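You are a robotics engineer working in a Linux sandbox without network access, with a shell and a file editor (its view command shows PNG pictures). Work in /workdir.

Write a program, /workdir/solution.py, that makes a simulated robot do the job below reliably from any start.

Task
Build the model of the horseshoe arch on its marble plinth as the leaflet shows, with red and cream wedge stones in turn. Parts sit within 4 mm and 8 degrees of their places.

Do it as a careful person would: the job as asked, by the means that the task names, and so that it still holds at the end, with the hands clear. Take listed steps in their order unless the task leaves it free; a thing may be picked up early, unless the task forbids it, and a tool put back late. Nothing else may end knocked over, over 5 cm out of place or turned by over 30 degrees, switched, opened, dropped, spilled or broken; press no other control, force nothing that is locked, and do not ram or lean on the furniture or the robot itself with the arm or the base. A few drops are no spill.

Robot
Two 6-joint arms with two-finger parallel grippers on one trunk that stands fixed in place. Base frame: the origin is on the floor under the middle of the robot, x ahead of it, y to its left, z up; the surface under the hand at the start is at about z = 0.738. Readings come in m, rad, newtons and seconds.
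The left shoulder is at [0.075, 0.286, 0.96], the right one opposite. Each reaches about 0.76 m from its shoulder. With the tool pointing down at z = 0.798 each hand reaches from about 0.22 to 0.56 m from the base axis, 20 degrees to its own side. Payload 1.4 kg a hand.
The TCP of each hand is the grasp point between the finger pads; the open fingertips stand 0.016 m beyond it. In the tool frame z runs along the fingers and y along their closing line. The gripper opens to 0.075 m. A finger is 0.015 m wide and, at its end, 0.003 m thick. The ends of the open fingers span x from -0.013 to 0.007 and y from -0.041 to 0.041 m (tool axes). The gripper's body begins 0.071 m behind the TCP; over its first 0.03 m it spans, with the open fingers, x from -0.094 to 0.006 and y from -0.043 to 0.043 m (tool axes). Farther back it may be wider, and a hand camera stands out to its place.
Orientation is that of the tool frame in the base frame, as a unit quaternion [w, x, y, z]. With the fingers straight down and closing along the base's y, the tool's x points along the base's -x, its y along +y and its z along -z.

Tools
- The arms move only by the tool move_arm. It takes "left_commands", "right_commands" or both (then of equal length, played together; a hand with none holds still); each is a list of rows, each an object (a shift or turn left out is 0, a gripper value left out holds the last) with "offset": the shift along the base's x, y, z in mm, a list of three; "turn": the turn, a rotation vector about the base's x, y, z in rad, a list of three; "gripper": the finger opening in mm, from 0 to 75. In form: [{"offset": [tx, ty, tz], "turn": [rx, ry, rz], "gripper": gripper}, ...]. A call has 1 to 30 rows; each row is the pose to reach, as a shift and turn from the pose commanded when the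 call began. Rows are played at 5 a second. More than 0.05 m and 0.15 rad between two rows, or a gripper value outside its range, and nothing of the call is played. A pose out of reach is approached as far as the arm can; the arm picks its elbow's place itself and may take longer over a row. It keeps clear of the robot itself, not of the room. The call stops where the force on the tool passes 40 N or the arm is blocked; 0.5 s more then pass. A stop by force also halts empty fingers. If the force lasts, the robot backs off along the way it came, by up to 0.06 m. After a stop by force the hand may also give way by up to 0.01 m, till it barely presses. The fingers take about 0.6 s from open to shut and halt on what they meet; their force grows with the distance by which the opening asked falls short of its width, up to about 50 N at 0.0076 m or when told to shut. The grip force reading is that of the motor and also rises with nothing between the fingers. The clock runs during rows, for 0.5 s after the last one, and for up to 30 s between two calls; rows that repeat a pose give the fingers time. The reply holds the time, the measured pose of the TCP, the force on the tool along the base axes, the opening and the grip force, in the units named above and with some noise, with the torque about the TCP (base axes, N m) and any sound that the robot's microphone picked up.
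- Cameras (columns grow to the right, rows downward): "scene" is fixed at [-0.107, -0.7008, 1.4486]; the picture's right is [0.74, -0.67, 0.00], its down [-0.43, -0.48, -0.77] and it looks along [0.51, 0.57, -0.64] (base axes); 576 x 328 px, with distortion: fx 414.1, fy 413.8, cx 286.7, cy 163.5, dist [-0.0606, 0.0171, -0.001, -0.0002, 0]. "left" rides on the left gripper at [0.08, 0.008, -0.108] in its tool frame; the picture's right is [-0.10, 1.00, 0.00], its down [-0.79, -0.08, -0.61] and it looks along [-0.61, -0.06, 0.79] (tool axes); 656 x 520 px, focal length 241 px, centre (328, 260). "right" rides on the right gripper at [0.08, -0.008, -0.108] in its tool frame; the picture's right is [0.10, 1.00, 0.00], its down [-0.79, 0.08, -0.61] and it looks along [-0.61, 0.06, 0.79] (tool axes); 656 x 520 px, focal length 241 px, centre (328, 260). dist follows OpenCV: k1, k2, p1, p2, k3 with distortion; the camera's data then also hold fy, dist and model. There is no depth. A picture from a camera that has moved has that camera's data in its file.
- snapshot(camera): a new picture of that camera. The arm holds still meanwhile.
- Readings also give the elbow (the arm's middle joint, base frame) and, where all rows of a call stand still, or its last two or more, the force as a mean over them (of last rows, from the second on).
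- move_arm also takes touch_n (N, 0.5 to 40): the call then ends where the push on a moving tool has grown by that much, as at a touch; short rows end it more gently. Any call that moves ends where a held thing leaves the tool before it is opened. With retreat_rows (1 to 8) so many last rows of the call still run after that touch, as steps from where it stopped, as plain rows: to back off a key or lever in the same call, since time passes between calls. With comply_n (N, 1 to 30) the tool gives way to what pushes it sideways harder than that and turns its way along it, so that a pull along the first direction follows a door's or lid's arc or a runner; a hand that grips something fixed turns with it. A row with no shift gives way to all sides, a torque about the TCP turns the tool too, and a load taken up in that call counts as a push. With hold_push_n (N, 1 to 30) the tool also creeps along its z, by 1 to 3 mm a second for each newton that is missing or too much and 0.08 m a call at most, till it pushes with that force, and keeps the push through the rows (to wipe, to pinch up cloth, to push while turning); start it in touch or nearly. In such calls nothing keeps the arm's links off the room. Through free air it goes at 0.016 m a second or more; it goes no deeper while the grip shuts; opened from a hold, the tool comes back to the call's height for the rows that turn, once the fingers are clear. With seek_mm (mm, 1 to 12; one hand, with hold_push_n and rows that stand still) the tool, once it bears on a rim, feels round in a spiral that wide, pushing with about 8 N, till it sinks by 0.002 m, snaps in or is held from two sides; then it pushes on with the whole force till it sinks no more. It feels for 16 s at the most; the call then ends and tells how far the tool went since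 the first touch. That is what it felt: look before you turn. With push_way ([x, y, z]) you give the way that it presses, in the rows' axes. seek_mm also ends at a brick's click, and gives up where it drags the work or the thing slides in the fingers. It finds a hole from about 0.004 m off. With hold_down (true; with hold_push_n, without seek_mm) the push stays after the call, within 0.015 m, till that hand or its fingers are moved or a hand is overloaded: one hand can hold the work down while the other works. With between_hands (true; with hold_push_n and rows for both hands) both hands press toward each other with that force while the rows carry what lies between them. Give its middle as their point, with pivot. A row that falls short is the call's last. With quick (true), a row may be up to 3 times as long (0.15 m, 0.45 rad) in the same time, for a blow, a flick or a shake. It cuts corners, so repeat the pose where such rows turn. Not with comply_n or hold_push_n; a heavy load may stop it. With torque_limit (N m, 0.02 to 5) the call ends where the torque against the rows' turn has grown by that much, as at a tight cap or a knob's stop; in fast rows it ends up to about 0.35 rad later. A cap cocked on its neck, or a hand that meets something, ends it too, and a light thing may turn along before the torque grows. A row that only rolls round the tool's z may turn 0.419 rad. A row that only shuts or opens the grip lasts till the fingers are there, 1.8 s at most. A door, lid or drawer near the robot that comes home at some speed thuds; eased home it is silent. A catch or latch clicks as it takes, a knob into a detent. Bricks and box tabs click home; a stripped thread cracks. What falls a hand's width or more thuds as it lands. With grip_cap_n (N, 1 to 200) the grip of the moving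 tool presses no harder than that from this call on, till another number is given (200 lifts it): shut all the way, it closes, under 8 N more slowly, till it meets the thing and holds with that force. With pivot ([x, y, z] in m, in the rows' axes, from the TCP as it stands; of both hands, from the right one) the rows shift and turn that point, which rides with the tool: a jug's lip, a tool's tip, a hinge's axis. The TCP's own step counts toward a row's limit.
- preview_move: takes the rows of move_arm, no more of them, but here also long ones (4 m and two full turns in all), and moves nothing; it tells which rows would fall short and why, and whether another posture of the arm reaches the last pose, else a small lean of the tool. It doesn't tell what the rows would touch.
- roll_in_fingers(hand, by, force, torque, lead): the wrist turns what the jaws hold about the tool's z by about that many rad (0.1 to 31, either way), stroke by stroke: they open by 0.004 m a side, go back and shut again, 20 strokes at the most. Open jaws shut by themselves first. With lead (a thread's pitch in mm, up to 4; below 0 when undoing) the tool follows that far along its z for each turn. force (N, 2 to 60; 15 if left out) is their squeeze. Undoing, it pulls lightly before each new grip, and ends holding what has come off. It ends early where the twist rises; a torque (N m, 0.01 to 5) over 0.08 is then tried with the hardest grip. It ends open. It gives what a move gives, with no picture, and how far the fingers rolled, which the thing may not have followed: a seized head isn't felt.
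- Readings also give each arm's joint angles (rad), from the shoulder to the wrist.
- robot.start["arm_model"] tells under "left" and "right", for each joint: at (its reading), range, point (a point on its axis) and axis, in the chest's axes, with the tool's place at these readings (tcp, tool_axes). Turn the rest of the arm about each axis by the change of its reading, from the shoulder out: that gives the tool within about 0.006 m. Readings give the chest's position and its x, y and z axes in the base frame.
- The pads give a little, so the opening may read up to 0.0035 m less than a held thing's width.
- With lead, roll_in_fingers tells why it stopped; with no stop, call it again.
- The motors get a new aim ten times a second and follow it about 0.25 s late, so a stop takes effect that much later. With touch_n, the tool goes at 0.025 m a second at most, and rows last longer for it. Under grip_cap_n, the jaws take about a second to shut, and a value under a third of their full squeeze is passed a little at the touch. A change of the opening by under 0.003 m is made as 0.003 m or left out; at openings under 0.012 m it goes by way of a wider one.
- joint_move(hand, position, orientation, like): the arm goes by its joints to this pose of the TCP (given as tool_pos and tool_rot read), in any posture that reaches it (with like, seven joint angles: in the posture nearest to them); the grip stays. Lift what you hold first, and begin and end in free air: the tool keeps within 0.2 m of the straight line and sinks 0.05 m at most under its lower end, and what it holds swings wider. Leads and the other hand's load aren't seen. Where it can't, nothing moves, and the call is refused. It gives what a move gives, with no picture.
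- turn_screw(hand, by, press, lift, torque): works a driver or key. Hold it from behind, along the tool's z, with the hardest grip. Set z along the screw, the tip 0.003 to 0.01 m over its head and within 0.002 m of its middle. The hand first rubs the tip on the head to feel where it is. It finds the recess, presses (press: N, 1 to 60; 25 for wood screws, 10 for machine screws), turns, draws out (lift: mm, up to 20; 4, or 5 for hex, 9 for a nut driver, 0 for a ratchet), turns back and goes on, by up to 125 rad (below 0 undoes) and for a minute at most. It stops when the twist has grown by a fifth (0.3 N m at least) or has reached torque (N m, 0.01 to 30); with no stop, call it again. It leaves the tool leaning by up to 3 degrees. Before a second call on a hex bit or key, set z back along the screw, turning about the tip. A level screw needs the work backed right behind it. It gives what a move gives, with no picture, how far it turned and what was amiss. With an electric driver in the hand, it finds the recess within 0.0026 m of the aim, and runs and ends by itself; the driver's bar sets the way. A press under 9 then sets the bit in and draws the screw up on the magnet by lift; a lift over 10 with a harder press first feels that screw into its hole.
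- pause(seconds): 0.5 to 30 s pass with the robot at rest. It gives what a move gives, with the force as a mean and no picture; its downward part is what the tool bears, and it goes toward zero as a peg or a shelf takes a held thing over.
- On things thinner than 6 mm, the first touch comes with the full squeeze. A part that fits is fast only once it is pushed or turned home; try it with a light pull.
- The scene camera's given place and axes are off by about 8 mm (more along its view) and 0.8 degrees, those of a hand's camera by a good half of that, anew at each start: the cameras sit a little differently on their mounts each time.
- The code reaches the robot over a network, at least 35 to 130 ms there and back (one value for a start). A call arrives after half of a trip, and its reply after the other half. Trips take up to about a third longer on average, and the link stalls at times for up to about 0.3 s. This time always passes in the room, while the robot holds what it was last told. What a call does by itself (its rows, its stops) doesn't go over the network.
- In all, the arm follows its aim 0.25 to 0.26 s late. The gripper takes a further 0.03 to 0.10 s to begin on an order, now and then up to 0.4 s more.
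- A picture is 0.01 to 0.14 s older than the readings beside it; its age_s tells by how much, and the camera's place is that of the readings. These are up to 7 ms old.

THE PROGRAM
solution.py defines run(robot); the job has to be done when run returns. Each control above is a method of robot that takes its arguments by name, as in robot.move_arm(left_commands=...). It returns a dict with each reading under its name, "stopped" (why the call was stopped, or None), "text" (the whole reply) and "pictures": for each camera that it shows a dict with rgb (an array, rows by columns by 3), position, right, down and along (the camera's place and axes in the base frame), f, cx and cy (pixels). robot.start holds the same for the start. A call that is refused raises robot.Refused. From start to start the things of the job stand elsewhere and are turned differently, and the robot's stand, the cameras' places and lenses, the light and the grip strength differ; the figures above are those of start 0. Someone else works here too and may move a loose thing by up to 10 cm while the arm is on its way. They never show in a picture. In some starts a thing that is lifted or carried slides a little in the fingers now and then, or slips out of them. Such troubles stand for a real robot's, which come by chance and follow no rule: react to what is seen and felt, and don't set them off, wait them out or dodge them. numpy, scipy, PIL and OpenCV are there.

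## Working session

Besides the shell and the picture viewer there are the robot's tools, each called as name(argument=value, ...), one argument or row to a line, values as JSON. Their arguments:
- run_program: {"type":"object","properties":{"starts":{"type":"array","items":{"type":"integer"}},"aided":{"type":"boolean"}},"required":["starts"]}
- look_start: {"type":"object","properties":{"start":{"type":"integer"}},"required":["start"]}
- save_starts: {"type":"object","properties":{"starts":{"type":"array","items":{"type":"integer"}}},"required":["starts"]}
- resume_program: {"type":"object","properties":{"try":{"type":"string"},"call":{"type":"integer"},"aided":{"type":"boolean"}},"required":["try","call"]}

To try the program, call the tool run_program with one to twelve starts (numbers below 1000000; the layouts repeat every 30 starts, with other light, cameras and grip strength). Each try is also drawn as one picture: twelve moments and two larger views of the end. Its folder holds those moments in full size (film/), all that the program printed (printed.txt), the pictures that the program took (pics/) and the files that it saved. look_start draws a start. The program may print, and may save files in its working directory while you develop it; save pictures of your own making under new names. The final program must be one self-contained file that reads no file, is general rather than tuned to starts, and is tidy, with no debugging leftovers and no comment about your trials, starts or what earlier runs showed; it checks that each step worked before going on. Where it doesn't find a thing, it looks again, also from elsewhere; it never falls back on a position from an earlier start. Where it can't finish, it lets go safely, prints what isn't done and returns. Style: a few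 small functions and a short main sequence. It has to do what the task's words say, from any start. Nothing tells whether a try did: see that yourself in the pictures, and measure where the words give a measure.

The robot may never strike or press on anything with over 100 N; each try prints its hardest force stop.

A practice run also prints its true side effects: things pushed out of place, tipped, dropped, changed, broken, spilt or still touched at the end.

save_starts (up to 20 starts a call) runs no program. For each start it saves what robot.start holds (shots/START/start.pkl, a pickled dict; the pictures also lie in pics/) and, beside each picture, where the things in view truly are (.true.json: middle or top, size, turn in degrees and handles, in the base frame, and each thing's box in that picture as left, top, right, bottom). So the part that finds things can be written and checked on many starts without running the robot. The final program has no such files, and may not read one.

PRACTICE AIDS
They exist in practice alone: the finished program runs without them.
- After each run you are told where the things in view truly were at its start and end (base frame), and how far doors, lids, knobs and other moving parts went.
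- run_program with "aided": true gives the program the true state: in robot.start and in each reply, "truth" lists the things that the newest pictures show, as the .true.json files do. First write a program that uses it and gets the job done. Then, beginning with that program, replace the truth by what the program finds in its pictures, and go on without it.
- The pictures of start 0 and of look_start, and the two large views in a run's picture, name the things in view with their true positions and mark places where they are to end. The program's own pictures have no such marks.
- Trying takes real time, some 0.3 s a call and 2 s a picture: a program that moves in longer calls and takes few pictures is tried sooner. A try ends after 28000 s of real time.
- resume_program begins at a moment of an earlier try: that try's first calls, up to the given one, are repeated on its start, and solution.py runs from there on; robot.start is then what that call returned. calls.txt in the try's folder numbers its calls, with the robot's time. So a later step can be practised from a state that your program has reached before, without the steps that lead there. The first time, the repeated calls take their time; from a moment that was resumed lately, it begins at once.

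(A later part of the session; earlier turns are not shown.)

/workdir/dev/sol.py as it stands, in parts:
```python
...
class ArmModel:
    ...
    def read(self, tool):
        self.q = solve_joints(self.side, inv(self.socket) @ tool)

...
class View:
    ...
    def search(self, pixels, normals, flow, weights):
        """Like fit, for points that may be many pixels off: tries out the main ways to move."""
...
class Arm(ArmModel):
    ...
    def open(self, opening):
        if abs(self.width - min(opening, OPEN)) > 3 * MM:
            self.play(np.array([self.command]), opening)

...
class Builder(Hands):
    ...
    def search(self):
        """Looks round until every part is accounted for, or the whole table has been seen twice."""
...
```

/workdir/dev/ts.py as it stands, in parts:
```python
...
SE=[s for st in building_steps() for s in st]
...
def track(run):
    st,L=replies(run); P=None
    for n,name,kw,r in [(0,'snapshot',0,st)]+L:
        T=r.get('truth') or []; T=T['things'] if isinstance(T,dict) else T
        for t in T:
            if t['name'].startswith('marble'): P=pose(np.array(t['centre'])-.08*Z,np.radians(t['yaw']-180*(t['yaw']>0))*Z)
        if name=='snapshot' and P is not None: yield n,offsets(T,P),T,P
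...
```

```bash
cd /workdir/dev && head -c 29000 src/60_acting.py
```

```text
# ---------------------------------------------------------------- moving an arm

GRIP_FORCE = 25
DITHER = np.array([10, 12, -13, 11, 10, 10]) * 1e-3  # joint swings that just overcome the friction
SLIDES = (5, 0.3, 5, 5, 20, 5), (8, 0.5, 8, 40, 200, 40)  # how a part may shift, or also turn, between the pads


class Arm(ArmModel):
    """Moves an arm to true poses."""

    def __init__(self, robot, world, hand):
        super().__init__(world.belief, hand, robot.start)
        self.robot, self.world = robot, world
        self.command, self.goal = tool_pose(robot.start, hand), self.pose()
        self.unsure = 0  # how far the command is in doubt since a stop, from 0 to 1
        self.load, self.parked = None, False
        self.borne = []  # the weights that the commands make up for
        self.failures = []  # tool poses at which a step did not work
        self.rest = self.socket @ pose(turn=self.side * Z) @ pose((0.25, 0, 0.07), -0.2 * Y) @ POINTING_DOWN

    def send(self, poses, opening=None, **options):
        """Commands poses as they are read; gives the pose reached and why the robot stopped."""
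        grip = {} if opening is None else {"gripper": float(min(opening / MM, 75))}
        rows = [{"offset": (shift / MM).tolist(), "turn": turn.tolist(), **grip}
                for shift, turn in zip(*step_to(self.command, poses))]
        try:
            reply = self.robot.move_arm(**{self.hand + "_commands": rows}, **options)
        except self.robot.Refused as refusal:
            return self.command, f"a move was refused: {refusal}"
        reached = tool_pose(reply, self.hand)
        self.read(reached)
        self.width, self.command, self.parked = reply[self.hand + "_width"], poses[-1], False
        if reply["stopped"]:
            self.command, self.unsure = reached, 1
        return reached, reply["stopped"] or ""

    def play(self, poses, opening=None, **options):
        """Like send, for any number of poses; raises a Setback if the arm is held up or loses its load."""
        for first in range(0, len(poses), 30):
            reached, stop = self.send(poses[first:first + 30], opening, **options)
            shift, turn = step_to(self.command, reached)
            if norm(shift) > 0.05:
                share = np.linspace(0.1, 1, 10)[:, None]
                stop = self.send(moved(self.command, share * shift, share * turn))[1] or "the arm fell short"
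            if self.load and (self.width < 12 * MM or "left the tool" in stop):
                part, self.load, self.borne, self.goal = self.load, None, [], self.pose()
                self.open(part.kind.widths[0] + GAPE)
                self.world.lose([part], "slipped out of the fingers")
            if stop:
                self.goal = self.pose()
                raise Setback(stop)

    def posture(self, T):
        """The joint angles to command for true tool poses that lie close together."""
        q = self.joints_for(T)
        middle = q.reshape(-1, 6).mean(0)
        return q - sag(self.side, middle) - joint_torques(self.side, middle, self.borne) / STIFFNESS

    def follow(self, postures, goal, opening=None):
        self.goal = goal
        limited = postures.clip(LOWEST * (1, 1, 0, 1, 1, 1), HIGHEST)
        self.play(self.socket @ link_poses(self.side, limited)[:, -1], opening)

    def glide(self, T, step=0.008, dither=0.45, settle=0.0):
        """Moves straight to T.  Dither on the way and fading dither at the end unstick the joints."""
        shift, turn = step_to(self.goal, T)
        count = int(max(norm(shift) / step, norm(turn) / 0.06)) + 1
        fading = np.linspace(settle, 0, int(12 * settle) + 1)
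        share = np.r_[np.arange(1, count + 1) / count, np.ones(len(fading))][:, None]
        swing = np.r_[np.full(count, dither), fading] * (-1) ** np.arange(len(share))
        self.follow(self.posture(moved(self.goal, share * shift, share * turn)) + np.outer(swing, DITHER), T)

    def travel(self, T, room, opening=None):
        """Moves to T round whatever is in the way, and slowly where it comes near."""
        balls = finger_balls(self.width, opening or self.width)[::3]
        if self.load:
            points = self.load.kind.shape.skin
            points = apply(self.load.relative(), points[::len(points) // 60])
            balls = np.r_[balls, np.c_[points, np.zeros(len(points))]]
        way = route(self, room, solve_joints(self.side, inv(self.socket) @ self.command), self.posture(T), balls)
        if way is None:
            raise Setback("there is no free way for the arm")
        fine = np.concatenate([np.linspace(a, b, 50) for a, b in zip(way, way[1:])])
        links = self.links(fine)
        strides = room.clearance(links[1:], balls, 0.05).clip(min=0.006) * 0.8
        shifts, turns = (norm(step, axis=1) for step in step_to(links[:-1, -1], links[1:, -1]))
        rows = np.r_[0, np.max([shifts / strides, turns / 0.13, np.abs(np.diff(fine, axis=0)).max(1) / 0.17], 0).cumsum()]
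        count = int(rows[-1]) + 3
        speed = np.minimum(np.arange(1, count + 1), np.arange(count, 0, -1)).clip(max=3)
        times = speed.cumsum() / speed.sum() * rows[-1]
        self.follow(np.transpose([np.interp(times, rows, joint) for joint in fine.T]), T, opening)

    def open(self, opening):
        if abs(self.width - min(opening, OPEN)) > 3 * MM:
            self.play(np.array([self.command]), opening)

    def shut(self):
        self.play(np.array([self.command] * 3), 0, grip_cap_n=GRIP_FORCE)

    def release(self):
        """Gives the load's weight over to what it rests on, and opens."""
        self.borne = []
        self.glide(self.goal, dither=0)
        self.load = None
        self.send(np.array([self.command]), self.width + GAPE)

    def settle_at(self, T):
        """Comes to rest at T; after a stop, where it ends up tells from which pose the robot counts."""
        self.glide(T, 0.006, settle=1)
        miss = np.clip(step_to(T, self.pose()), [[-0.006], [-0.02]], [[0.006], [0.02]])
        self.command = moved(self.command, *self.unsure * miss)
        self.unsure /= 1 + self.unsure


# ---------------------------------------------------------------- looking, taking and leaving

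class Hands:
    """What both arms can do, with the help of their cameras."""

    def __init__(self, robot):
        self.robot, self.world, self.steps = robot, World(), building_steps()
        self.arms = [Arm(robot, self.world, hand) for hand in SIDES]
        self.seats = [seat for step in self.steps for seat in step]
        self.looks = []
        self.unchecked = False  # whether a hand has been at the arch since it was last inspected

    def travel(self, arm, T, opening=None):
        other = self.arms[arm is self.arms[0]]
        if T is not arm.rest:
            self.park(other)
        arm.travel(T, Room(surface(self.world.standing()), arm_surface(other)), opening)

    def park(self, arm):
        if not arm.parked:
            self.travel(arm, arm.rest)
            arm.parked = True

    def look(self, arm):
        view = self.world.observe(arm, self.robot.snapshot(camera=arm.hand)["pictures"][arm.hand])
        if arm.load:
            self.world.belief.loosen(arm.load.slot, (0.15, 0.03, 0.15, 1, 4, 1))
            self.world.realign(view, arm.load, *SLIDES)
        return view

    def look_at(self, point, arms=None, ideal=None):
        used = [eye for target, eye in self.looks if norm(target - point) < 0.08]
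        arm, T = viewpoint(self.world, arms or self.arms, point, used, ideal)
        self.looks.append((point, (T @ arm.mount)[:3, 3] if arm else point))
        if arm:
            self.travel(arm, T)
            return self.look(arm)

    def part_in(self, seat):
        return next((part for part in self.world.parts if part.seat is seat), None)

    def arch(self):
        """The seated parts that can still be knocked out of place."""
        seats = self.seats[8:] if self.part_in(self.seats[8]) else self.steps[3]
        return [part for part in map(self.part_in, seats) if part]

    def guides(self, seat):
        """The parts that a part has to be fitted into on its way to the seat."""
        return list(map(self.part_in, {TYMPANUM: self.steps[3], RED: self.steps[4], CREAM: self.steps[4]}.get(seat.kind, [])))

    def target_of(self, seat, shift=0 * Z):
        """A seat's pose in the plinth's frame: the panel enters where the springers are, the stones follow the panel."""
        guides = [part.relative() for part in self.guides(seat)]
        if seat.kind is TYMPANUM and shift[2] > 0.01:
            right, left = (apply(T, -0.02 * X)[1] for T in guides)
            return moved(seat.local, (right + left) / 2 * Y, (right - left) / 0.104 * Z)
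        return guides[0] @ inv(self.seats[8].local) @ seat.local if seat.kind in STONES else seat.local

    def measure(self, view, part, seat):
        """Takes a part to be on the seat, and fits it from there; gives whether it shows."""
        home = self.target_of(seat)
        part.attach(self.world.plinth, home, seat.doubts[0], home)
        part.seat = seat
        if view:
            self.world.realign(view, part, *seat.doubts[1:])
        return bool(view) and part.shows() and (part.kind is not RED or has_colour(view, view.redness, RED, part.pose()))

    def inspect(self, parts, arms=None):
        """Measures seated parts from the front.  It takes two views to call one out of place, three to call it lost."""
        doubted, astray, absent = [part for part in parts if not part.astray], [], []
        for attempt in range(4):
            view = doubted and self.look_at(np.mean([part.middle() for part in doubted], 0), None if attempt else arms,
                                            apply(self.world.plinth.pose(), (0, -0.25, 0.27)))
            for part in doubted[:] if view else ():
                if not self.measure(view, part, part.seat):
                    absent += [part] * (part.share > 0.3)
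                elif part.in_place() or part in astray:
                    doubted.remove(part)
                    part.astray = not part.in_place()
                else:
                    astray.append(part)
        self.unchecked = False
        gone = [part for part in doubted if absent.count(part) > 2 and not any(
            other.seat.rests_on(part.seat) for other in parts if other not in doubted)]
        if gone:
            self.world.lose(gone, "is not on its seat")

    def steer(self, arm, target, tolerance, tries=2):
        """Brings the tool to target(), which every picture tells better."""
        for _ in range(tries):
            if leeway(arm.joints_for(target())) < -0.03:
                raise Setback("the place is out of reach")
            arm.settle_at(target())
            self.look(arm)
            shift, turn = step_to(arm.pose(), target())
            if np.hypot(norm(shift * (1, 1, 0.6)), 0.04 * norm(turn)) < tolerance:
                break

    def pick(self, station, choice):
        arm, grasp, width = station.hold(choice)
        part, planned = station.owner, station.owner.pose()
        square, opening = inv(planned) @ station.pose, OPEN if station.wide else width + GAPE

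        def target(shift=0 * Z):
            if part not in self.world.parts or not part.kind.near(planned, part.pose(), 0.006, 0.12):
                raise Setback(f"the {part.kind.name} is not where it was")
            upright = part.kind.round and abs(planned[2, 2]) > 0.9
            return moved((moved(planned, (part.pose() - planned)[:3, 3]) if upright else part.pose()) @ square @ grasp, shift)

        self.travel(arm, target(station.shifts[0]), opening)
        view = self.look(arm)
        if part.seat:
            self.unchecked, part.astray = True, part.astray and not part.amiss()
            if part.amiss():
                raise Setback(f"the {part.kind.name} does not show where it was")
        elif part in self.world.parts and not part.shows():
            self.world.realign(view, part, 10 * ON_TABLE)
            if part.amiss():
                self.world.lose([part], "does not show where it was")
        way_out = [target(shift) for shift in station.shifts[-2::-1]]
        try:
            arm.glide(way_out[-1], settle=0.6)
            self.steer(arm, target, (1.1 if part.kind is FOOT else 1.8) * MM)
            held = inv(arm.pose()) @ target() @ inv(grasp)
            arm.shut()
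            if not -5 * MM < arm.width - width < (25 if station.wide else 4) * MM:
                arm.open(opening)
                self.world.lose([part], "was not between the fingers")
            shift, turn = step_to(inv(grasp), held)
            doubt = (3, 1, 3, 150, 50, 150) if station.wide else (0.7, 0.3, 0.7, 12, 20, 12)
            part.attach(arm, moved(inv(grasp), shift * (1, 0, 1), turn * Y), doubt, pose(PINCH))
            arm.load, part.seat, part.astray = part, None, False
            arm.borne = [(6, apply(part.relative(), part.kind.shape.middle), part.kind.weight)]
            way_out = [moved(arm.goal, shift) for shift in station.shifts[-2::-1]]
        finally:
            for T in way_out:
                arm.glide(T)
        self.look(arm)

    def place(self, station, choice):
        """Brings the held part to a seat or to a stop on the table, and lets go once it is there."""
        arm, grasp, _ = station.hold(choice)
        part, seat, plinth = arm.load, station.owner, self.world.plinth
        part.local = part.local @ inv(grasp @ part.relative())  # the same pose, as the plan sees it

        def target(shift):
            goal = plinth.pose() @ self.target_of(seat, shift) if seat else station.pose
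            if not part.kind.near(goal, station.pose, 0.008, 0.1):
                raise Setback("the plinth was moved")
            if seat and part.amiss() or not part.kind.near(part.relative(), inv(grasp), 0.005, 0.2):
                raise Setback(f"the {part.kind.name} slid in the fingers")
            return moved(goal, shift) @ inv(part.relative())

        self.travel(arm, target(station.shifts[0]))
        view = self.look(arm)
        for guide in self.guides(seat) if seat else ():
            self.world.belief.loosen(guide.slot, 0.5 * guide.seat.doubts[0])
            self.world.realign(view, guide, *guide.seat.doubts[1:])
            if guide.kind is SPRINGER and not guide.in_place():
                guide.astray = True
                raise Setback("a springer block is turned")
        way_out = [target(shift) for shift in station.shifts[-2::-1]]
        try:
            if seat:
                self.unchecked = True
                self.insert(arm, station, target)
            else:
                arm.glide(target(station.shifts[-1]), 0.005, settle=0.5)
            arm.release()
            part.attach(None, station.pose, 1.5 * ON_TABLE)
            part.judged_from = np.inf
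            if seat:
                self.measure(None, part, seat)
        finally:
            for T in way_out:
                arm.glide(T)
        view = self.look(arm)
        if seat and not (part.kind.round and self.measure(view, part, seat) and part.in_place()):
            self.inspect([part] if part.kind.round else self.arch(), [arm])

    def insert(self, arm, station, target):
        """Takes the held part onto its rod or into its groove; where it does not enter, aims anew."""
        seat, (aim, home) = station.owner, station.shifts[1:]
        way, deep = unit(aim - home), norm(aim - home) > 0.02
        entered, slack = (aim - 0.013 * way, 3.5 * MM) if deep else (home, seat.slack)
        for aside in np.outer((0, 0, 1, -1, 2, -2), self.world.plinth.pose()[:3, 1] * MM):
            self.steer(arm, lambda: target(aim + aside), 1.3 * MM)
            if self.advance_to(arm, target, entered + aside, way, slack):
                if not deep or self.advance_to(arm, target, home, way, seat.slack):
                    return
                break
        raise Setback(f"the {station.kind.name} did not go in")

    def advance_to(self, arm, target, shift, way, slack):
        """Moves in against the way, gently; gives whether the part got to the shift."""
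        stride = 5 * MM if arm.load.kind is TYMPANUM else 1.5 * MM  # a lingering panel would turn the springers
        for beyond in (0, 1 * MM, 2 * MM):
            T = target(shift - beyond * way)
            arm.glide(T, max(stride, norm(step_to(arm.goal, T)[0]) / 20), settle=0.5)
            self.look(arm)
            short = step_to(target(shift) @ pose(PINCH), arm.pose() @ pose(PINCH))[0]
            if short @ way < slack and norm(short) < slack + 3 * MM:
                return True
            if short @ way > 5 * MM and beyond:
                break
        return False

    def carry(self, parts, seats):
        """Does the next pick or place that brings one of the parts to a seat, or else aside."""
        stations, choices = plan_transfer(self.world, self.arms, parts, seats)
        if stations:
            held = parts[0].parent in self.arms
            try:
                (self.place if held else self.pick)(stations[held], choices[0])
            except Setback:
                arm, grasp, _ = stations[held].hold(choices[0])
                arm.failures.append(stations[held].pose @ grasp)
                raise
        return bool(stations)

    def set_aside(self, part, depth=3):
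        """Moves a part to a free spot, and before it whatever keeps the hand from it."""
        if part.parent in self.arms or self.carry([part], []):
            return self.carry([part], [])
        return depth and not part.seat and self.make_room(part, depth - 1)

    def make_room(self, part, depth=3):
        others = blockers(self.world, self.arms, part)
        arm = min(self.arms, key=lambda arm: norm(arm.socket[:3, 3] - part.middle()))
        lane = part.middle() + np.outer(np.linspace(0, 0.25, 50), unit(arm.socket[:3, 3] - part.middle()))
        self.world.reserved += [lane + 0.03 * Y, lane - 0.03 * Y] * bool(others)
        return any(self.set_aside(other, depth) for other in others)

    def push_home(self, part):
        """Pushes a low stone that stands out back against the panel, with shut fingers."""
        home = self.world.plinth.pose() @ self.target_of(part.seat)
        out = home[:3, 2] * (1, 1, 0)
        others = Room(surface(thing for thing in self.world.standing() if thing is not part))
        station = Station(OUTER_FACE, home, self.arms, others, (0.025 * out, 0 * out)).check()
        if np.isinf(station.costs.min()):
            return False
        arm, grasp, _ = station.hold(station.costs.min(2).argmin())
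        arm.failures.append(home @ grasp)  # should it be needed again, another way is tried

        def target(gap):
            return moved(self.world.plinth.pose() @ self.target_of(part.seat) @ grasp, gap * out)

        self.travel(arm, moved(target(0.03), 0.01 * Z), 1 * MM)
        self.look(arm)
        self.steer(arm, lambda: target(0.015), 1.5 * MM)
        self.unchecked, part.astray = True, False
        try:
            arm.glide(target(-1.5 * MM), 1 * MM, settle=0.5)
        finally:
            arm.glide(target(0.03))
        self.inspect(self.arch(), [arm])
        return True

    def pull_rod(self, x, shift):
        """Takes the rod at x low down and draws it by the shift, and the plinth with it."""
        world = self.world

        def rod():
            return world.plinth.pose() @ pose(x * X)

        station = Station(ROD, rod(), self.arms, Room(surface(world.standing())), (0.1 * Z, 0 * Z)).check()
        station.costs += Station(ROD, moved(rod(), shift), self.arms, Room(surface(world.loose() + [world.leaflet])),
                                 (0.1 * Z, 0 * Z)).check().costs
        if np.isinf(station.costs.min()):
            return False
        arm, grasp, width = station.hold(station.costs.min(2).argmin())
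        self.travel(arm, moved(rod() @ grasp, (ROD_TOP * MM + 0.03 - grasp[2, 3]) * Z), width + GAPE)
        above = arm.goal
        self.look(arm)
        try:
            self.steer(arm, lambda: rod() @ grasp, 1.5 * MM)
            arm.shut()
            start = arm.pose()
            for _ in range(4):
                rest = shift - step_to(start, arm.pose())[0] * (1, 1, 0)
                if rest @ unit(shift) > 3 * MM:
                    arm.glide(moved(arm.goal, rest), 0.003)
            shift = step_to(start, arm.pose())[0] * (1, 1, 0)
            arm.glide(moved(start, shift), 0.003)
        finally:
            arm.open(width + GAPE)
            arm.glide(moved(arm.goal, (above - arm.goal)[2, 3] * Z))
        axis = unit(rod()[:3, 3] + shift - apply(world.plinth.pose(), -x * X)) * np.sign(x)
        world.plinth.attach(None, pose(rod()[:3, 3] + shift - x * axis, np.arctan2(axis[1], axis[0]) * Z), 4 * ON_TABLE)
        self.look(arm)
        return True


# ---------------------------------------------------------------- the job

class Builder(Hands):
    def __init__(self, robot):
        super().__init__(robot)
        self.stand = None  # the plinth's pose when its reach was last checked
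        self.next_stand, self.pushes = None, 0

    def survey(self):
        """Finds the plinth and the leaflet, and learns both arms' errors from them."""
        world = self.world
        for arm in self.arms:
            arm.open(OPEN)
        for y in (0.01, -0.01, -0.35, 0.35, -0.15, 0.15, -0.55, 0.55) * 2:
            if not world.plinth:
                self.look_at(np.array([0.5, y, TABLE]), [self.arms[y < 0]])
        if not world.plinth:
            raise Setback("the plinth was not found")
        for arm in sorted(self.arms, key=lambda arm: arm.parked):
            for i, (x, y) in enumerate([(0, 0), (0, 0), (0, 0), (0, 0.2), (0.15, 0.2), (-0.15, 0.2)] * 2):
                if i < 3 or arm.rough() or not world.leaflet:
                    self.look_at(apply(world.plinth.pose(), (x, y, 0.07)), [arm])
        if not world.leaflet:
            raise Setback("the leaflet, which the arms have to avoid, was not found")

    def find_seated(self, view):
        """Notes lost parts that have come to lie on an open seat."""
        world = self.world
        for seat in self.open_seats() if world.upset else ():
            if seat.kind in world.missing() and not self.part_in(seat):
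                part = Thing(world.belief, seat.kind, seat.local, 0)
                if self.measure(view, part, seat) and part.share > 0.5:
                    world.parts.append(part)
                    self.inspect([part])
                else:
                    world.belief.release(part.slot)

    def search(self):
        """Looks round until every part is accounted for, or the whole table has been seen twice."""
        world, tried = self.world, []
        sights = list(world.cells[[290, 70, 290, 70, 180, 180, 340, 20], [55, 55, 130, 130, 45, 125, 90, 90]]) * 2
        while world.missing() and sights:
            unsure = [part for part in world.loose() if not part.confirmed()
                      and part.kind in world.missing() and tried.count(part) < 2]
            if unsure:
                hand = min(self.arms, key=lambda arm: arm.parked).pose()[:3, 3]
                tried.append(min(unsure, key=lambda part: norm(part.middle() - hand)))
                self.look_at(tried[-1].middle())
            else:
                self.find_seated(self.look_at(np.r_[(world.lost_at or sights).pop(0)[:2], TABLE + 0.025]))
            world.upset |= len(sights) <= 8
        for part in world.loose():
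            if not part.confirmed():
                world.forget(part)
        world.lost_at.clear()
        world.expected = {kind: min(count, sum(part.kind is kind for part in world.parts))
                          for kind, count in STOCK.items()}
        world.ground = world.ground or [*apply(world.plinth.pose(), PLINTH.shape.pieces[0])[:, :2],
                                        *(part.middle()[:2] for part in world.parts)]

    def draw_plinth_near(self):
        """If a seat is out of reach, shifts the plinth, by less than 5 cm and 30 degrees."""
        world = self.world
        if self.next_stand is None:
            self.next_stand = plan_stand(world, self.arms, free_grasps(self.steps))
        if self.next_stand is not None:
            world.reserved = [sweep(world.plinth.pose(), self.next_stand)]
            for part in in_the_way(world, world.reserved[0]):
                self.set_aside(part)
            for _ in range(6):
                shifts = {x: apply(self.next_stand - world.plinth.pose(), x * X) for x in (ROD_X * MM, -ROD_X * MM)}
                x = max(shifts, key=lambda x: norm(shifts[x]))
                if norm(shifts[x]) < 0.007 or not self.pull_rod(x, shifts[x] * min(1, 0.035 / norm(shifts[x]))):
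                    break
        world.reserved, self.next_stand = [], None

    def fetch_shut_in(self):
        """Brings out the parts that the growing model would keep the hands from."""
        world = self.world
        for part in world.loose():
            last = max(i for i, seat in enumerate(self.seats) if seat.kind is part.kind)
            model = [apply(world.plinth.pose() @ seat.local, seat.kind.shape.skin) for seat in self.seats[:last]]
            bare = surface([world.plinth, world.leaflet])
            if part in world.parts and (cost_to_take(self.arms, part, np.concatenate([bare, *model]))
                                        > cost_to_take(self.arms, part, bare) + 2):
                self.set_aside(part)

    def prepare(self):
        """Makes sure that all parts are known and, each time the plinth stands anew, within reach."""
        world = self.world
        if not world.leaflet:
            self.survey()
        self.search()
        if self.stand is None or not PLINTH.near(self.stand, world.plinth.pose(), 0.01, 0.1):
            self.draw_plinth_near()
            self.fetch_shut_in()
            self.stand = world.plinth.pose()

    def sits(self, seat):
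        part = self.part_in(seat)
        return bool(part) and not part.astray

    def open_seats(self):
        """The seats that the first unfinished step still has to fill."""
        return next(filter(None, ([seat for seat in step if not self.sits(seat)] for step in self.steps)), [])

    def mend(self, seats):
        """Pushes back a low stone, or takes off what was built on top of a seat that needs work."""
        for seat in seats:
            part = self.part_in(seat)
            if part and seat in self.steps[5] + self.steps[6] and self.pushes < 6:
                if 1.5 * MM < apply(inv(self.target_of(seat)), part.relative()[:3, 3])[2] < 0.012:
                    self.pushes += 1
                    if self.push_home(part):
                        return True
        step = next(i for i, step in enumerate(self.steps) if seats[0] in step)
        above = [part for later in self.steps[step + 1:] for part in map(self.part_in, later) if part]
        return bool(above) and self.set_aside(above[-1])

    def supply(self, kind):
        """The loose parts of a kind; one that has fallen onto the plinth goes first."""
        parts = self.world.loose(kind)
        if not parts:
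            self.world.expected, self.world.upset = dict(STOCK), True
            raise Setback(f"a {kind.name} was not found")
        return [part for part in parts if apply(part.pose(), kind.shape.corners)[:, 2].min() > TABLE + 0.01] or parts

    def advance(self):
        """Does one more move toward the finished model; gives False when none is left to do."""
        self.looks.clear()
        held = [arm.load for arm in self.arms if arm.load]
        if not held:
            if self.unchecked:
                self.inspect(self.arch())
            self.prepare()
            for arm in sorted(self.arms, key=lambda arm: arm.parked):
                if not self.open_seats():
                    self.inspect(self.arch(), [arm])
        seats = self.open_seats()
        if not held and (not seats or self.mend(seats)):
            return bool(seats)
        parts = held or [part for part in map(self.part_in, seats) if part][:1] or self.supply(seats[0].kind)
        seats = [seat for seat in seats if self.part_in(seat) in (None, *parts) and seat.kind is parts[0].kind]
        if seats and not (held and held[0].amiss()) and self.carry(parts, seats):
            return True
        return self.set_aside(held[0]) if held else any(self.make_room(part) for part in parts)

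    def let_go(self):
        """Puts down what a hand still holds; gives False when there is no more to do."""
        return any(self.set_aside(arm.load) for arm in self.arms if arm.load)


def persist(move, patience):
    """Repeats a move until it has no more to do, or the same thing has gone wrong too often."""
    setbacks = []
    for _ in range(200):
        try:
            if not move():
                return
        except Setback as setback:
            print("Setback:", setback)
            s
```

```bash
cd /workdir/dev && tail -c +29001 src/60_acting.py
```

```text
etbacks.append(str(setback))
            if setbacks.count(str(setback)) > patience or len(setbacks) > 5 * patience:
                return


def run(robot):
    builder = Builder(robot)
    persist(builder.advance, 8)
    persist(builder.let_go, 2)
    left = [seat.kind.name for seat in builder.seats if not builder.sits(seat)]
    print("Not in place: " + ", ".join(left) if left else "The arch is built.")
```

```bash
cd /workdir/dev && cat ed.py build.py hooks.py sc.py lg.sh ts.py tt.py st.py; ls /workdir/runs | tail -30; nproc; free -g
```

```text
import glob
def F(n): return glob.glob(f'/workdir/dev/src/{n}_*.py')[0] if isinstance(n,int) else n
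def sub(p,a,b):
    p=F(p); s=open(p).read(); assert s.count(a)==1,(p,a,s.count(a)); open(p,'w').write(s.replace(a,b))
def between(p,a,b,new):
    p=F(p); s=open(p).read(); assert s.count(a)==1,(a,s.count(a)); i=s.index(a); j=s.index(b,i+1) if b else len(s); open(p,'w').write(s[:i]+new+s[j:])
"""joins dev/src into dev/sol.py; with an argument also writes solution.py (final: plain; else with the dev hook)"""
import glob,sys
s=''.join(open(f).read() for f in sorted(glob.glob('/workdir/dev/src/*.py'))).rstrip()+'\n'
open('/workdir/dev/sol.py','w').write(s)
if len(sys.argv)>1:
    open('/workdir/solution.py','w').write(s if sys.argv[1]=='final' else s+'\n\n'+open('/workdir/dev/hook.py').read())
"""dev only: logging, overlays, checkpoints"""
import os,time,pickle,traceback,json,io,types,sys
import numpy as np, cv2
from numpy.linalg import norm,inv
np.set_printoptions(precision=1,suppress=True,linewidth=200)

def named(G):
    d={k:v for k,v in G.items() if isinstance(v,type) and v.__module__==G['__name__'] or isinstance(v,(G['Kind'],G['Shape']))}
    for k,v in list(d.items()):
        if isinstance(v,G['Kind']): d[k+'.shape']=v.shape
    return d
def dump(G,obj,path,robot):
    ids={id(v):k for k,v in named(G).items()}; ids[id(robot)]='robot'
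    ids.update({id(s):f'seat{i}' for i,s in enumerate(obj.seats)})
    class P(pickle.Pickler):
        def persistent_id(self,o): return ids.get(id(o))
    with open(path,'wb') as f: P(f).dump(obj)
def load(G,path,robot=None):
    d=named(G); d['robot']=robot
    d.update({f'seat{i}':s for i,s in enumerate(s for st in G['building_steps']() for s in st)})
    class U(pickle.Unpickler):
        def persistent_load(self,k): return d[k]
    b=U(open(path,'rb')).load()
    for f in b.world.things()+[x for a in b.arms for x in (a.base,a.camera,a.outline)]:
        if not hasattr(f,'hinge'): f.hinge=G['pose'](f.pivot); f.local=inv(f.hinge)@f.local
    for a in b.arms:
        for k,v in dict(world=b.world,borne=[],unsure=0,failures=[]).items(): a.__dict__.setdefault(k,v)
    for k,v in dict(unchecked=False).items(): b.__dict__.setdefault(k,v)
    return b
def short(kind): return kind.name.replace('column ','').split()[0]
def overlay(G,world,view,rgb,scale=2):
    im=cv2.resize(np.ascontiguousarray(rgb[...,::-1]),None,fx=scale,fy=scale,interpolation=cv2.INTER_CUBIC)
    shapes=[(t,t.kind.shape,inv(t.pose())) for t in world.things()]
    hand=[(s,inv(T)) for s,T in view.arm.blinds()]
    for t in world.things():
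        px=view.outline(t.kind.shape,t.pose(),hand+[(s,b) for o,s,b in shapes if o is not t],300)[0]
        c=(0,255,0) if (t.match or 0)>G['GOOD_MATCH'] else (0,255,255) if (t.match or 0)>G['FAIR_MATCH'] else (255,0,255)
        for u,v in (px+.5)*scale-.5: cv2.circle(im,(int(round(u*4)),int(round(v*4))),2,c,-1,cv2.LINE_AA,2)
        if len(px): cv2.putText(im,f"{short(t.kind)[:3]}{int(100*(t.match or 0))}",tuple(int(x) for x in px[px[:,1].argmin()]*scale-(20,6)),0,.4,c)
    return im

class Proxy:
    def __init__(self,robot):
        self.r=robot; self.start=robot.start; self.Refused=robot.Refused; self.n=0; self.pics=0; self.t=robot.start['time']; self.last=None; self.truth={}
        self.rec=open('replies.pkl','wb'); pickle.dump(robot.start,self.rec)
    def __getattr__(self,name):
        def call(**kw):
            self.n+=1
            r=getattr(self.r,name)(**kw); self.last=r; self.t=r.get('time',self.t)
            if r.get('pictures'): self.pics+=1
            if r.get('truth'): self.truth=r['truth']
            pickle.dump((self.n,name,kw,{k:({c:{a:b for a,b in p.items() if a!='rgb'} for c,p in v.items()} if k=='pictures' else v) for k,v in r.items()}),self.rec); self.rec.flush()
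            return r
        return call

def install(G):
    B=G['Builder']; real=G['run']; S=types.SimpleNamespace(robot=None,depth=0,t0=time.time(),b=None)
    cfg=json.load(open('/workdir/dev/cfg.json'))
    def log(*a):
        with open('log.txt','a') as f: print(f"{S.robot.n:4d} {S.robot.t:5.0f} {time.process_time():4.0f} "+' '*S.depth,*a,file=f)
    G['log']=log
    def show(a):
        if isinstance(a,G['Station']): return f"St({short(a.kind)} {(a.pose[:3,3]*1e3).round()}{' wide' if a.wide else ''})"
        if isinstance(a,G['Thing']): return f"{short(a.kind)}{(a.middle()[:2]*1e3).round()}"
        if isinstance(a,G['Seat']): return f"seat{S.b.seats.index(a)}"
        if isinstance(a,G['ArmModel']): return a.hand
        if isinstance(a,np.ndarray) and a.size>16 or isinstance(a,list) and len(a)>6: return '.'
        if isinstance(a,np.ndarray): return str(((a[:3,3] if a.ndim==2 else a)*1e3).round())
        if isinstance(a,(list,tuple)): return '['+' '.join(map(show,a))+']'
        if isinstance(a,(float,np.floating)): return f'{a:.4g}'
        if isinstance(a,(int,str,bool,np.integer,np.bool_,type(None))): return str(a)
        return '.'
    def trace(owner,name,extra=None):
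        f=owner[name] if isinstance(owner,dict) else getattr(owner,name,None)
        if f is None: return
        def g(*a,**k):
            log(name,*[show(x) for x in a if show(x)!='.'],extra(*a) if extra else ''); S.depth+=1
            try:
                r=f(*a,**k)
                if r is not None and show(r)!='.': log('->',show(r))
                return r
            except G['Setback'] as e:
                if not getattr(e,'logged',0): log('!! SETBACK',e); e.logged=1
                raise
            finally: S.depth-=1
        if isinstance(owner,dict): owner[name]=g
        else: setattr(owner,name,g)
    def grasp(b,st,ch,*_):
        arm,g,w=st.hold(ch); T=st.pose@g
        return f"{arm.hand} tilt {np.degrees(np.arccos(-T[2,2])):.0f} grip {G['apply'](g,G['PINCH'])*1e3} w{w*1e3:.0f} cost {st.costs.min(2).ravel()[ch]:.1f} q {np.degrees(arm.joints_for(T)).round()}"
    for n in cfg.get('trace',[]): trace(B,n,grasp if n in('pick','place') else None)
    for n in ('plan_transfer','plan_stand','blockers'): trace(G,n)
    for n in ('forget','find_plinth'): trace(G['World'],n)
    look=B.look
    def look2(self,arm,*a,**k):
        v=look(self,arm,*a,**k); w=self.world; sh,tu=G['step_to'](arm.goal,arm.pose())
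        near=sorted([t for t in w.parts if t.match is not None],key=lambda t:norm(t.middle()-arm.pose()[:3,3]))[:2]
        low=[t for t in w.things() if t.match is not None and t.match<G['FAIR_MATCH'] and t.share>.5]
        f=lambda t:f"{short(t.kind)[:3]} {t.match:.2f}/{t.share:.1f}"
        log(f"pic{S.robot.pics} {arm.hand[0]} off {sh*1e3} {(tu*1e3).round()} w{arm.width*1e3:.1f} n{len(w.parts)}",*[f(t) for t in ([w.plinth] if w.plinth and w.plinth.match else [])+near],'LOW' if low else '',*[show(t) for t in low],
            f"load {w.belief.mean[arm.load.slot]*1e3}" if arm.load else '')
        if cfg.get('overlay',1):
            os.makedirs('ov',exist_ok=True); cv2.imwrite(f'ov/{S.robot.pics:03d}.jpg',overlay(G,w,v,S.robot.last['pictures'][arm.hand]['rgb']),[1,88])
        return v
    B.look=look2
    insp=B.inspect
    def insp2(self,parts,*a):
        insp(self,parts,*a)
        log('  arch',*[f"s{self.seats.index(p.seat)}{((p.relative()-p.seat.local)[:3,3]*1e3)}{np.degrees(p.kind.offset(p.relative(),p.seat.local)[1]):.0f}m{100*(p.match or 0):.0f}".replace(' ',',').replace(',,',',').replace('[,','[') for p in parts])
    B.inspect=insp2
    adv=B.advance
    def adv2(self):
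        S.b=self; os.makedirs('state',exist_ok=True); dump(G,self,f'state/{S.robot.n}.pkl',S.robot); log('== advance')
        done=sum(p.seat is not None for p in self.world.parts)
        if done>=cfg.get('stop_after',99) or os.path.exists('/workdir/STOP') or os.path.exists('STOP') or S.robot.t>cfg.get('max_time',6000): raise KeyboardInterrupt
        return adv(self)
    B.advance=adv2
    init=B.__init__
    def init2(self,robot):
        if cfg.get('state') and robot.start['time']>0:
            self.__dict__.update(load(G,cfg['state'],robot).__dict__); robot.n=int(os.path.basename(cfg['state'])[:-4])
            for a in self.arms: a.__dict__.setdefault('failures',[])
            self.__dict__.setdefault('pushes',0); self.__dict__.setdefault('next_stand',None)
            if cfg.get('patch'): exec(cfg['patch'],G,{'self':self})
        else: init(self,robot)
        S.b=self
    B.__init__=init2
    def run(robot):
        S.robot=Proxy(robot); cv2.setNumThreads(1)
        said=[]; G['print']=lambda *a:(said.append(' '.join(map(str,a))),log('PRINT',*a))
        try: real(S.robot)
        except KeyboardInterrupt: said.append('stopped by dev')
        except Exception: log(traceback.format_exc()); said.append(traceback.format_exc()[-500:])
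        for i,s in enumerate(S.b.seats):
            p=S.b.part_in(s)
            if p: log('END seat',i,short(p.kind),(G['apply'](p.relative(),p.kind.shape.middle)-G['apply'](s.local,p.kind.shape.middle))*1e3,np.degrees(p.kind.offset(p.relative(),s.local)[1]).round(1))
        print(f"{len(said)-1} setbacks; calls {S.robot.n} pics {S.robot.pics} cpu {time.process_time():.0f} MB {__import__('resource').getrusage(0).ru_maxrss>>10} real {time.time()-S.t0:.0f};",said[-1] if said else '')
    return run
"""sc.py PREFIX: last true offsets per seat and the setbacks"""
from ts import *
import glob,re
for d in sorted(glob.glob(f'/workdir/runs/{sys.argv[1]}_*')):
    run=d.split('/')[-1]; last={}
    for n,O,T,P in track(run): last.update(O)
    w=sorted(last,key=lambda i:-norm(last[i][0]))[:2]
    print(run[4:],len(last),*[f"s{i}:{norm(last[i][0]):.1f}" for i in w],'yaw %.0f'%max([abs(last[i][2]) for i in last if i>5]+[0]),end=' | ')
    prev=None
    for l in open(d+'/log.txt'):
        if 'PRINT Setback' in l:
            t=l.split('Setback: ')[1].strip().replace('the ','').replace(' wedge stone','')[:45]
            print(l.split()[0] if t==prev else f"; {t} {l.split()[0]}",end=' '); prev=t
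    print()
#!/bin/bash
# lg.sh RUN from to [width] [grep -v pattern]
awk -v a=$2 -v b=$3 '$1>=a && $1<=b {$2="";$3="";print}' /workdir/runs/$1/log.txt | grep -vE "${5:-== advance|-> True|plan_transfer|END seat}" | sed -E 's/ +/ /g; s/\[ /[/g; s/\. / /g; s/\.\]/]/g' | cut -c1-${4:-140}
"""ts.py RUN [from to]: true offsets of parts from their seats, printed when they change"""
from ctl import *
SE=[s for st in building_steps() for s in st]
MID=[apply(s.local,s.kind.shape.middle) for s in SE]
MID[8]=np.array([0,0,.1843])
def offsets(T,P):
    out={}
    for t in T:
        c=apply(inv(P),t['centre'])
        for i,s in enumerate(SE):
            if t['name']==s.kind.name and norm(c-MID[i])<.015: out[i]=(c-MID[i])*1e3,t['tilt']-abs(np.degrees(np.arccos(s.local[2,2]))),(t['yaw']-np.degrees(np.arctan2(P[1,0],P[0,0]))+90)%180-90
    return out
def track(run):
    st,L=replies(run); P=None
    for n,name,kw,r in [(0,'snapshot',0,st)]+L:
        T=r.get('truth') or []; T=T['things'] if isinstance(T,dict) else T
        for t in T:
            if t['name'].startswith('marble'): P=pose(np.array(t['centre'])-.08*Z,np.radians(t['yaw']-180*(t['yaw']>0))*Z)
        if name=='snapshot' and P is not None: yield n,offsets(T,P),T,P
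if __name__=='__main__':
    a,b=map(int,sys.argv[2:4]) if len(sys.argv)>2 else (0,9999); last={}
    for n,O,T,P in track(sys.argv[1]):
        ch=[i for i in O if i>=6 and (i not in last or norm(O[i][0]-last[i][0])>1.6 or abs(O[i][2]-last[i][2])>1.5)]
        for i in ch: last[i]=O[i]
        if ch and a<=n<=b: print(f'@{n}',*[f"s{i}({O[i][0][0]:.0f},{O[i][0][1]:.0f},{O[i][0][2]:.0f})t{O[i][1]:.0f}y{O[i][2]:.0f}".replace('-0','0').replace('t0','').replace('y0','') for i in sorted(ch)],end=' ')
    print()
"""tt.py RUN name from to: truth of things with that name when it changes"""
from ts import *
seen=[]
for n,O,T,P in track(sys.argv[1]):
    for t in T:
        if sys.argv[2] in t['name'] and all(norm(np.array(t['centre'])-s)>.003 for s in seen):
            seen.append(np.array(t['centre']))
            if int(sys.argv[3])<=n<=int(sys.argv[4]): print(n,t['centre'],'tilt',t['tilt'],'yaw',t['yaw'],'local',(apply(inv(P),t['centre'])*1e3).round())
"""load a checkpoint: from st import *; b=state(run,n)"""
from ctl import *
import sol,hooks,glob,json,time
G=vars(sol)
def state(run,n=None):
    if n is None: n=max(int(f.split('/')[-1][:-4]) for f in glob.glob(f'/workdir/runs/{run}/state/*.pkl'))
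    b=hooks.load(G,f'/workdir/runs/{run}/state/{n}.pkl')
    for a in b.arms: a.__dict__.setdefault('failures',[])
    return b
def pictures(run):
    st,L=replies(run); out={}; w={h:st[h+'_width'] for h in SIDES}
    files=[f for f in sorted(glob.glob(f'/workdir/runs/{run}/pics/*.png'),key=lambda f:int(f.split('/')[-1].split('_')[0])) if not f.split('/')[-1].startswith('000')]
    files=files[-sum(l[1]=='snapshot' for l in L):]
    for n,name,kw,r in L:
        if name=='snapshot':
            h=kw['camera']; out[len(out)+1]=(h,r['pictures'][h],files[len(out)],w[h])
        else: w={h:r[h+'_width'] for h in SIDES}
    return out
def see(b,P,i,out=None):
    h,p,f,w=P[i]; p=dict(p,rgb=cv2.imread(f)[...,::-1]); arm=b.arms[h=='right']; arm.width=w
    v=b.world.observe(arm,p)
    if out: cv2.imwrite('/workdir/tmp/m.png',hooks.overlay(G,b.world,v,p['rgb']))
    return v
def calls(run):
    """call number of each picture"""
    return {i+1:l[0] for i,l in enumerate(l for l in replies(run)[1] if l[1]=='snapshot')}
def checkpoints(run): return sorted(int(f.split('/')[-1][:-4]) for f in glob.glob(f'/workdir/runs/{run}/state/*.pkl'))
014_start9
015_start0
015_start12
015_start9
016_start0
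016_start12
017_start9
018_start60
018_start61
018_start62
018_start63
018_start64
018_start66
018_start67
018_start68
018_start69
018_start70
019_start60
019_start61
019_start62
019_start63
019_start64
019_start66
019_start67
019_start68
019_start69
019_start70
019_start71
019_start72
020_start0
2
               total        used        free      shared  buff/cache   available
Mem:               3           0           2           0           0           3
Swap:              0           0           0
```

```bash
cd /workdir/dev && export OMP_NUM_THREADS=1 && cat tin.py ctl.py | head -60; cat > low.py <<'E'
"""low.py PREFIX: true radial offsets of the low stones after each further stone"""
from ts import *
import glob
for d in sorted(glob.glob(f'/workdir/runs/{sys.argv[1]}_*')):
    run=d.split('/')[-1]; last={}; hist={}
    for n,O,T,P in track(run):
        last.update(O)
        k=sum(i>8 for i in last)
        if k: hist[k]=[last[i][0]@SE[i].local[:3,2] if i in last else np.nan for i in (9,10,11,12)]+[last[i][0][0]*(1 if i==6 else -1) if i in last else np.nan for i in (6,7)]
    print(run[9:],' | '.join(f"{k}:"+','.join(f'{v:.1f}' for v in hist[k] if v==v) for k in (2,4,6,8,9) if k in hist))
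E
python low.py 019
```

```text
"""replays the last picture of each arch inspection"""
from st import *
import ts,re
rows=[]
for run in sys.argv[1:]:
    P=pictures(run); C=calls(run); inv_={n:i for i,n in C.items()}; TR={n:O for n,O,T,Pl in ts.track(run)}
    cps=checkpoints(run); ns=[int(l.split()[0]) for l in open(f'/workdir/runs/{run}/log.txt') if '  arch s' in l]
    for n in ns:
        if n not in cps or n not in inv_: continue
        b=state(run,n)
        if not b.arch(): continue
        v=see(b,P,inv_[n]); out=[]
        for p in b.arch():
            i=b.seats.index(p.seat); ok=b.measure(v,p,p.seat)
            est=(apply(p.relative(),p.kind.shape.middle)-apply(p.seat.local,p.kind.shape.middle))*1e3
            tr=TR[n].get(i,(np.full(3,np.nan),0,0))
            rows.append(np.r_[i,ok,p.in_place(),p.match or 0,p.share,est,tr[0],b.world.belief.mean[p.slot]*1e3,int(run.split('start')[1]),n])
            good=norm(tr[0])<3.5
            if (ok and p.in_place())!=good and (np.isfinite(tr[0][0]) or not ok): out.append(f"s{i} ok{int(ok)} m{p.match or 0:.2f}/{p.share:.1f} est{est} true{tr[0]}")
        if out: print(run[-2:],n,inv_[n],*out)
np.save(f'/tmp/tin{sys.argv[1][-1]}.npy',np.array(rows))
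import sys,pickle; sys.path.insert(0,'/workdir/dev')
from sol import *
np.set_printoptions(precision=1,suppress=True,linewidth=200)
def replies(run):
    f=open(f'/workdir/runs/{run}/replies.pkl','rb'); st=pickle.load(f); L=[]
    try:
        while 1: L.append(pickle.load(f))
    except EOFError: return st,L
def moves(run):
    st,L=replies(run); cmd={h:tool_pose(st,h) for h in SIDES}
    for n,name,kw,r in L:
        if name!='move_arm': continue
        for h,s in SIDES.items():
            rows=kw.get(h+'_commands')
            if not rows: continue
            P=np.array([moved(cmd[h],np.array(x['offset'])*MM,x['turn']) for x in rows]); S=inv(pose((.06,.3*s,.96)))
            Q=solve_joints(s,S@P); q=solve_joints(s,S@tool_pose(r,h)); cmd[h]=P[-1]
            if r['stopped']: cmd[h]=tool_pose(r,h); continue
            yield n,h,Q,q,r
if __name__=='__main__':
  for run in sys.argv[1:]:
    D={h:[] for h in SIDES}
    for n,h,Q,q,r in moves(run):
        if len(Q)>15 and 18e-3<abs(Q[-15,1]-Q[-14,1])<30e-3 and abs(Q[-1,1]-Q[-2,1])<2e-3 and (Q[-15,1]-Q[-14,1])*(Q[-14,1]-Q[-13,1])<0:
            D[h].append(np.r_[(q-Q[-1])*1e3,(sag(SIDES[h],q)[1]-.002)/GIVE[1]])
    for h in D:
        d=np.array(D[h])
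        for lo,hi in ((0,7),(7,9),(9,20)):
            e=d[(d[:,6]>lo)&(d[:,6]<=hi),:6]
            if len(e)>2: print(run,h[0],lo,len(e),'mean',e.mean(0),'sd',e.std(0))
60 2:0.1,-0.4,-0.4,-0.5 | 4:0.1,0.5,0.6,0.5 | 6:0.1,0.5,0.6,0.5
61 
62 2:0.8,2.4,0.5,0.6
63 2:2.1,-0.3,-0.4,0.5 | 4:2.1,-0.3,-0.2,0.5
64 2:1.1,-0.4,-0.5,-0.5 | 4:2.1,-0.4,-0.5,-0.5 | 6:2.1,-0.4,-0.5,-0.5
66 2:2.1,-1.2,0.4,-0.6 | 4:2.1,-0.2,0.4,0.4,-0.6 | 6:2.1,-0.2,0.4,0.4,-0.6
67 2:-0.2,-0.6,0.4,0.2 | 4:-0.2,0.1,-0.6,0.4,0.2 | 6:-0.2,0.1,-0.6,0.4,0.2
68 2:1.4,0.0,0.4,-0.6 | 4:1.4,0.0,-0.6,0.4,-0.6 | 6:1.2,1.4,0.0,-0.6,0.4,-0.3 | 8:1.2,1.4,0.0,-0.6,0.4,-0.3 | 9:1.2,1.4,0.0,-0.6,0.4,-0.3
69 2:2.3,0.3,0.7,-0.4 | 4:2.3,0.3,0.7,-1.2,0.7,0.6 | 6:3.3,1.3,0.7,-0.3,0.7,0.6
70 2:0.2,-1.0,0.8,-0.1 | 4:1.2,-1.0,0.8,-0.1 | 6:1.2,-1.0,0.8,-0.1
71 
72 2:3.2,0.4,0.7,-1.2 | 4:3.2,1.4,0.5,0.7,-0.2 | 6:3.2,1.4,0.5,0.7,-0.2
```

```bash
cd /workdir/dev && export OMP_NUM_THREADS=1 && cat > low2.py <<'E'
"""true radial offsets of the low stones picture by picture"""
from ts import *
import glob,re
for d in sorted(glob.glob(f'/workdir/runs/{sys.argv[1]}_*')):
    run=d.split('/')[-1]; L=open(d+'/log.txt').read().split('\n')
    H={9:[],10:[]}
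    for n,O,T,P in track(run):
        for i in H:
            if i in O and len(H[i])<7: H[i].append((n,O[i][0]@SE[i].local[:3,2],O.get(8,[[np.nan]])[0][0]))
    for i in H:
        if H[i]:
            pl=[l for l in L if ' place St' in l and int(l.split()[0])<=H[i][0][0]][-1]
            ar=[l for l in L if '  arch s' in l and int(l.split()[0])>=H[i][0][0] and f's{i}[' in l]
            print(run[9:],i,H[i][0][0],re.sub(r' +',' ',re.search(r'(left|right) tilt.*?\]',pl).group(0)),'|',*[f'{r:.1f}' for n,r,t in H[i]],'| t %.1f'%H[i][-1][2],re.search(rf's{i}\[.*?\]',ar[0]).group(0) if ar else '')
E
python low2.py 019
```

```text
60 10 267 left tilt 37 grip [ 4. 0. 11.1] | 10.5 10.2 -0.7 0.1 0.1 0.1 0.1 | t 0.0 s10[0.8,-1.7,0.3]
62 9 454 left tilt 14 grip [1.3 0.1 5.3] | 6.1 6.3 -1.4 -1.4 -1.4 -1.4 -1.4 | t -1.5 s9[-2.,-0.6,0.9]
62 10 479 left tilt 28 grip [2.9 0. 9.7] | 13.5 13.8 10.2 7.3 7.3 6.2 5.9 | t -1.5 s10[0.3,0.8,0.5]
63 10 394 left tilt 14 grip [-1.6 -0. 5. ] | 12.2 12.4 3.3 2.1 2.1 2.1 2.1 | t -0.7 s10[-1.5,-0.5,0.5]
64 10 342 left tilt 14 grip [-0.3 -0.1 4.1] | 11.0 10.3 1.3 1.1 1.1 1.1 1.1 | t 0.0 s10[0.1,-1.,,0.1]
66 9 319 right tilt 25 grip [1.1 0. 9.7] | 11.2 11.0 1.6 2.1 2.1 2.1 2.1 | t 1.0 s9[1.4,-0.8,0.4]
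66 10 291 left tilt 33 grip [-0.7 -0.1 2.6] | 10.7 11.0 1.8 -1.0 -1.2 -1.2 -1.2 | t 1.0 s10[0.5,-1.5,0.5]
67 10 274 left tilt 20 grip [-0.9 -0.1 4.8] | 9.6 9.1 -0.8 -0.2 -0.2 -0.2 -0.2 | t 0.0 s10[0.7,-0.3,0.3]
68 9 386 right tilt 44 grip [ 0.7 -0.1 4.8] | 1.2 1.2 1.2 1.2 1.2 1.2 1.2 | t 1.0 s9[0.5,-0.6,1.2]
68 10 278 left tilt 38 grip [0.8 0. 4. ] | 10.1 10.3 0.8 1.4 1.4 1.4 1.4 | t 1.0 s10[-0.9,-1.7,1.,]
69 9 255 right tilt 25 grip [0.2 0. 3.1] | 12.1 1.8 2.3 2.3 2.3 2.3 2.3 | t 1.0 s9[1.5,-0.7,0.2]
69 10 279 left tilt 20 grip [-1.4 0.1 8.9] | 8.9 0.3 0.3 0.3 0.3 0.3 0.3 | t 1.0 s10[0.4,-0.7,0.4]
70 10 371 left tilt 20 grip [1.2 0.1 9.1] | 10.3 0.8 -0.4 0.2 0.2 0.2 0.2 | t 1.1 s10[-0.5,-1.,,0.3]
72 9 276 right tilt 38 grip [ 0.8 -0. 9. ] | 12.2 2.9 3.2 3.2 3.2 3.2 3.2 | t 1.0 s9[2.5,-1.1,0.3]
72 10 254 left tilt 32 grip [0.3 0.1 4.2] | 9.4 1.1 0.4 0.4 0.4 0.4 0.4 | t 0.9 s10[-0.2,-1.6,0.6]
```

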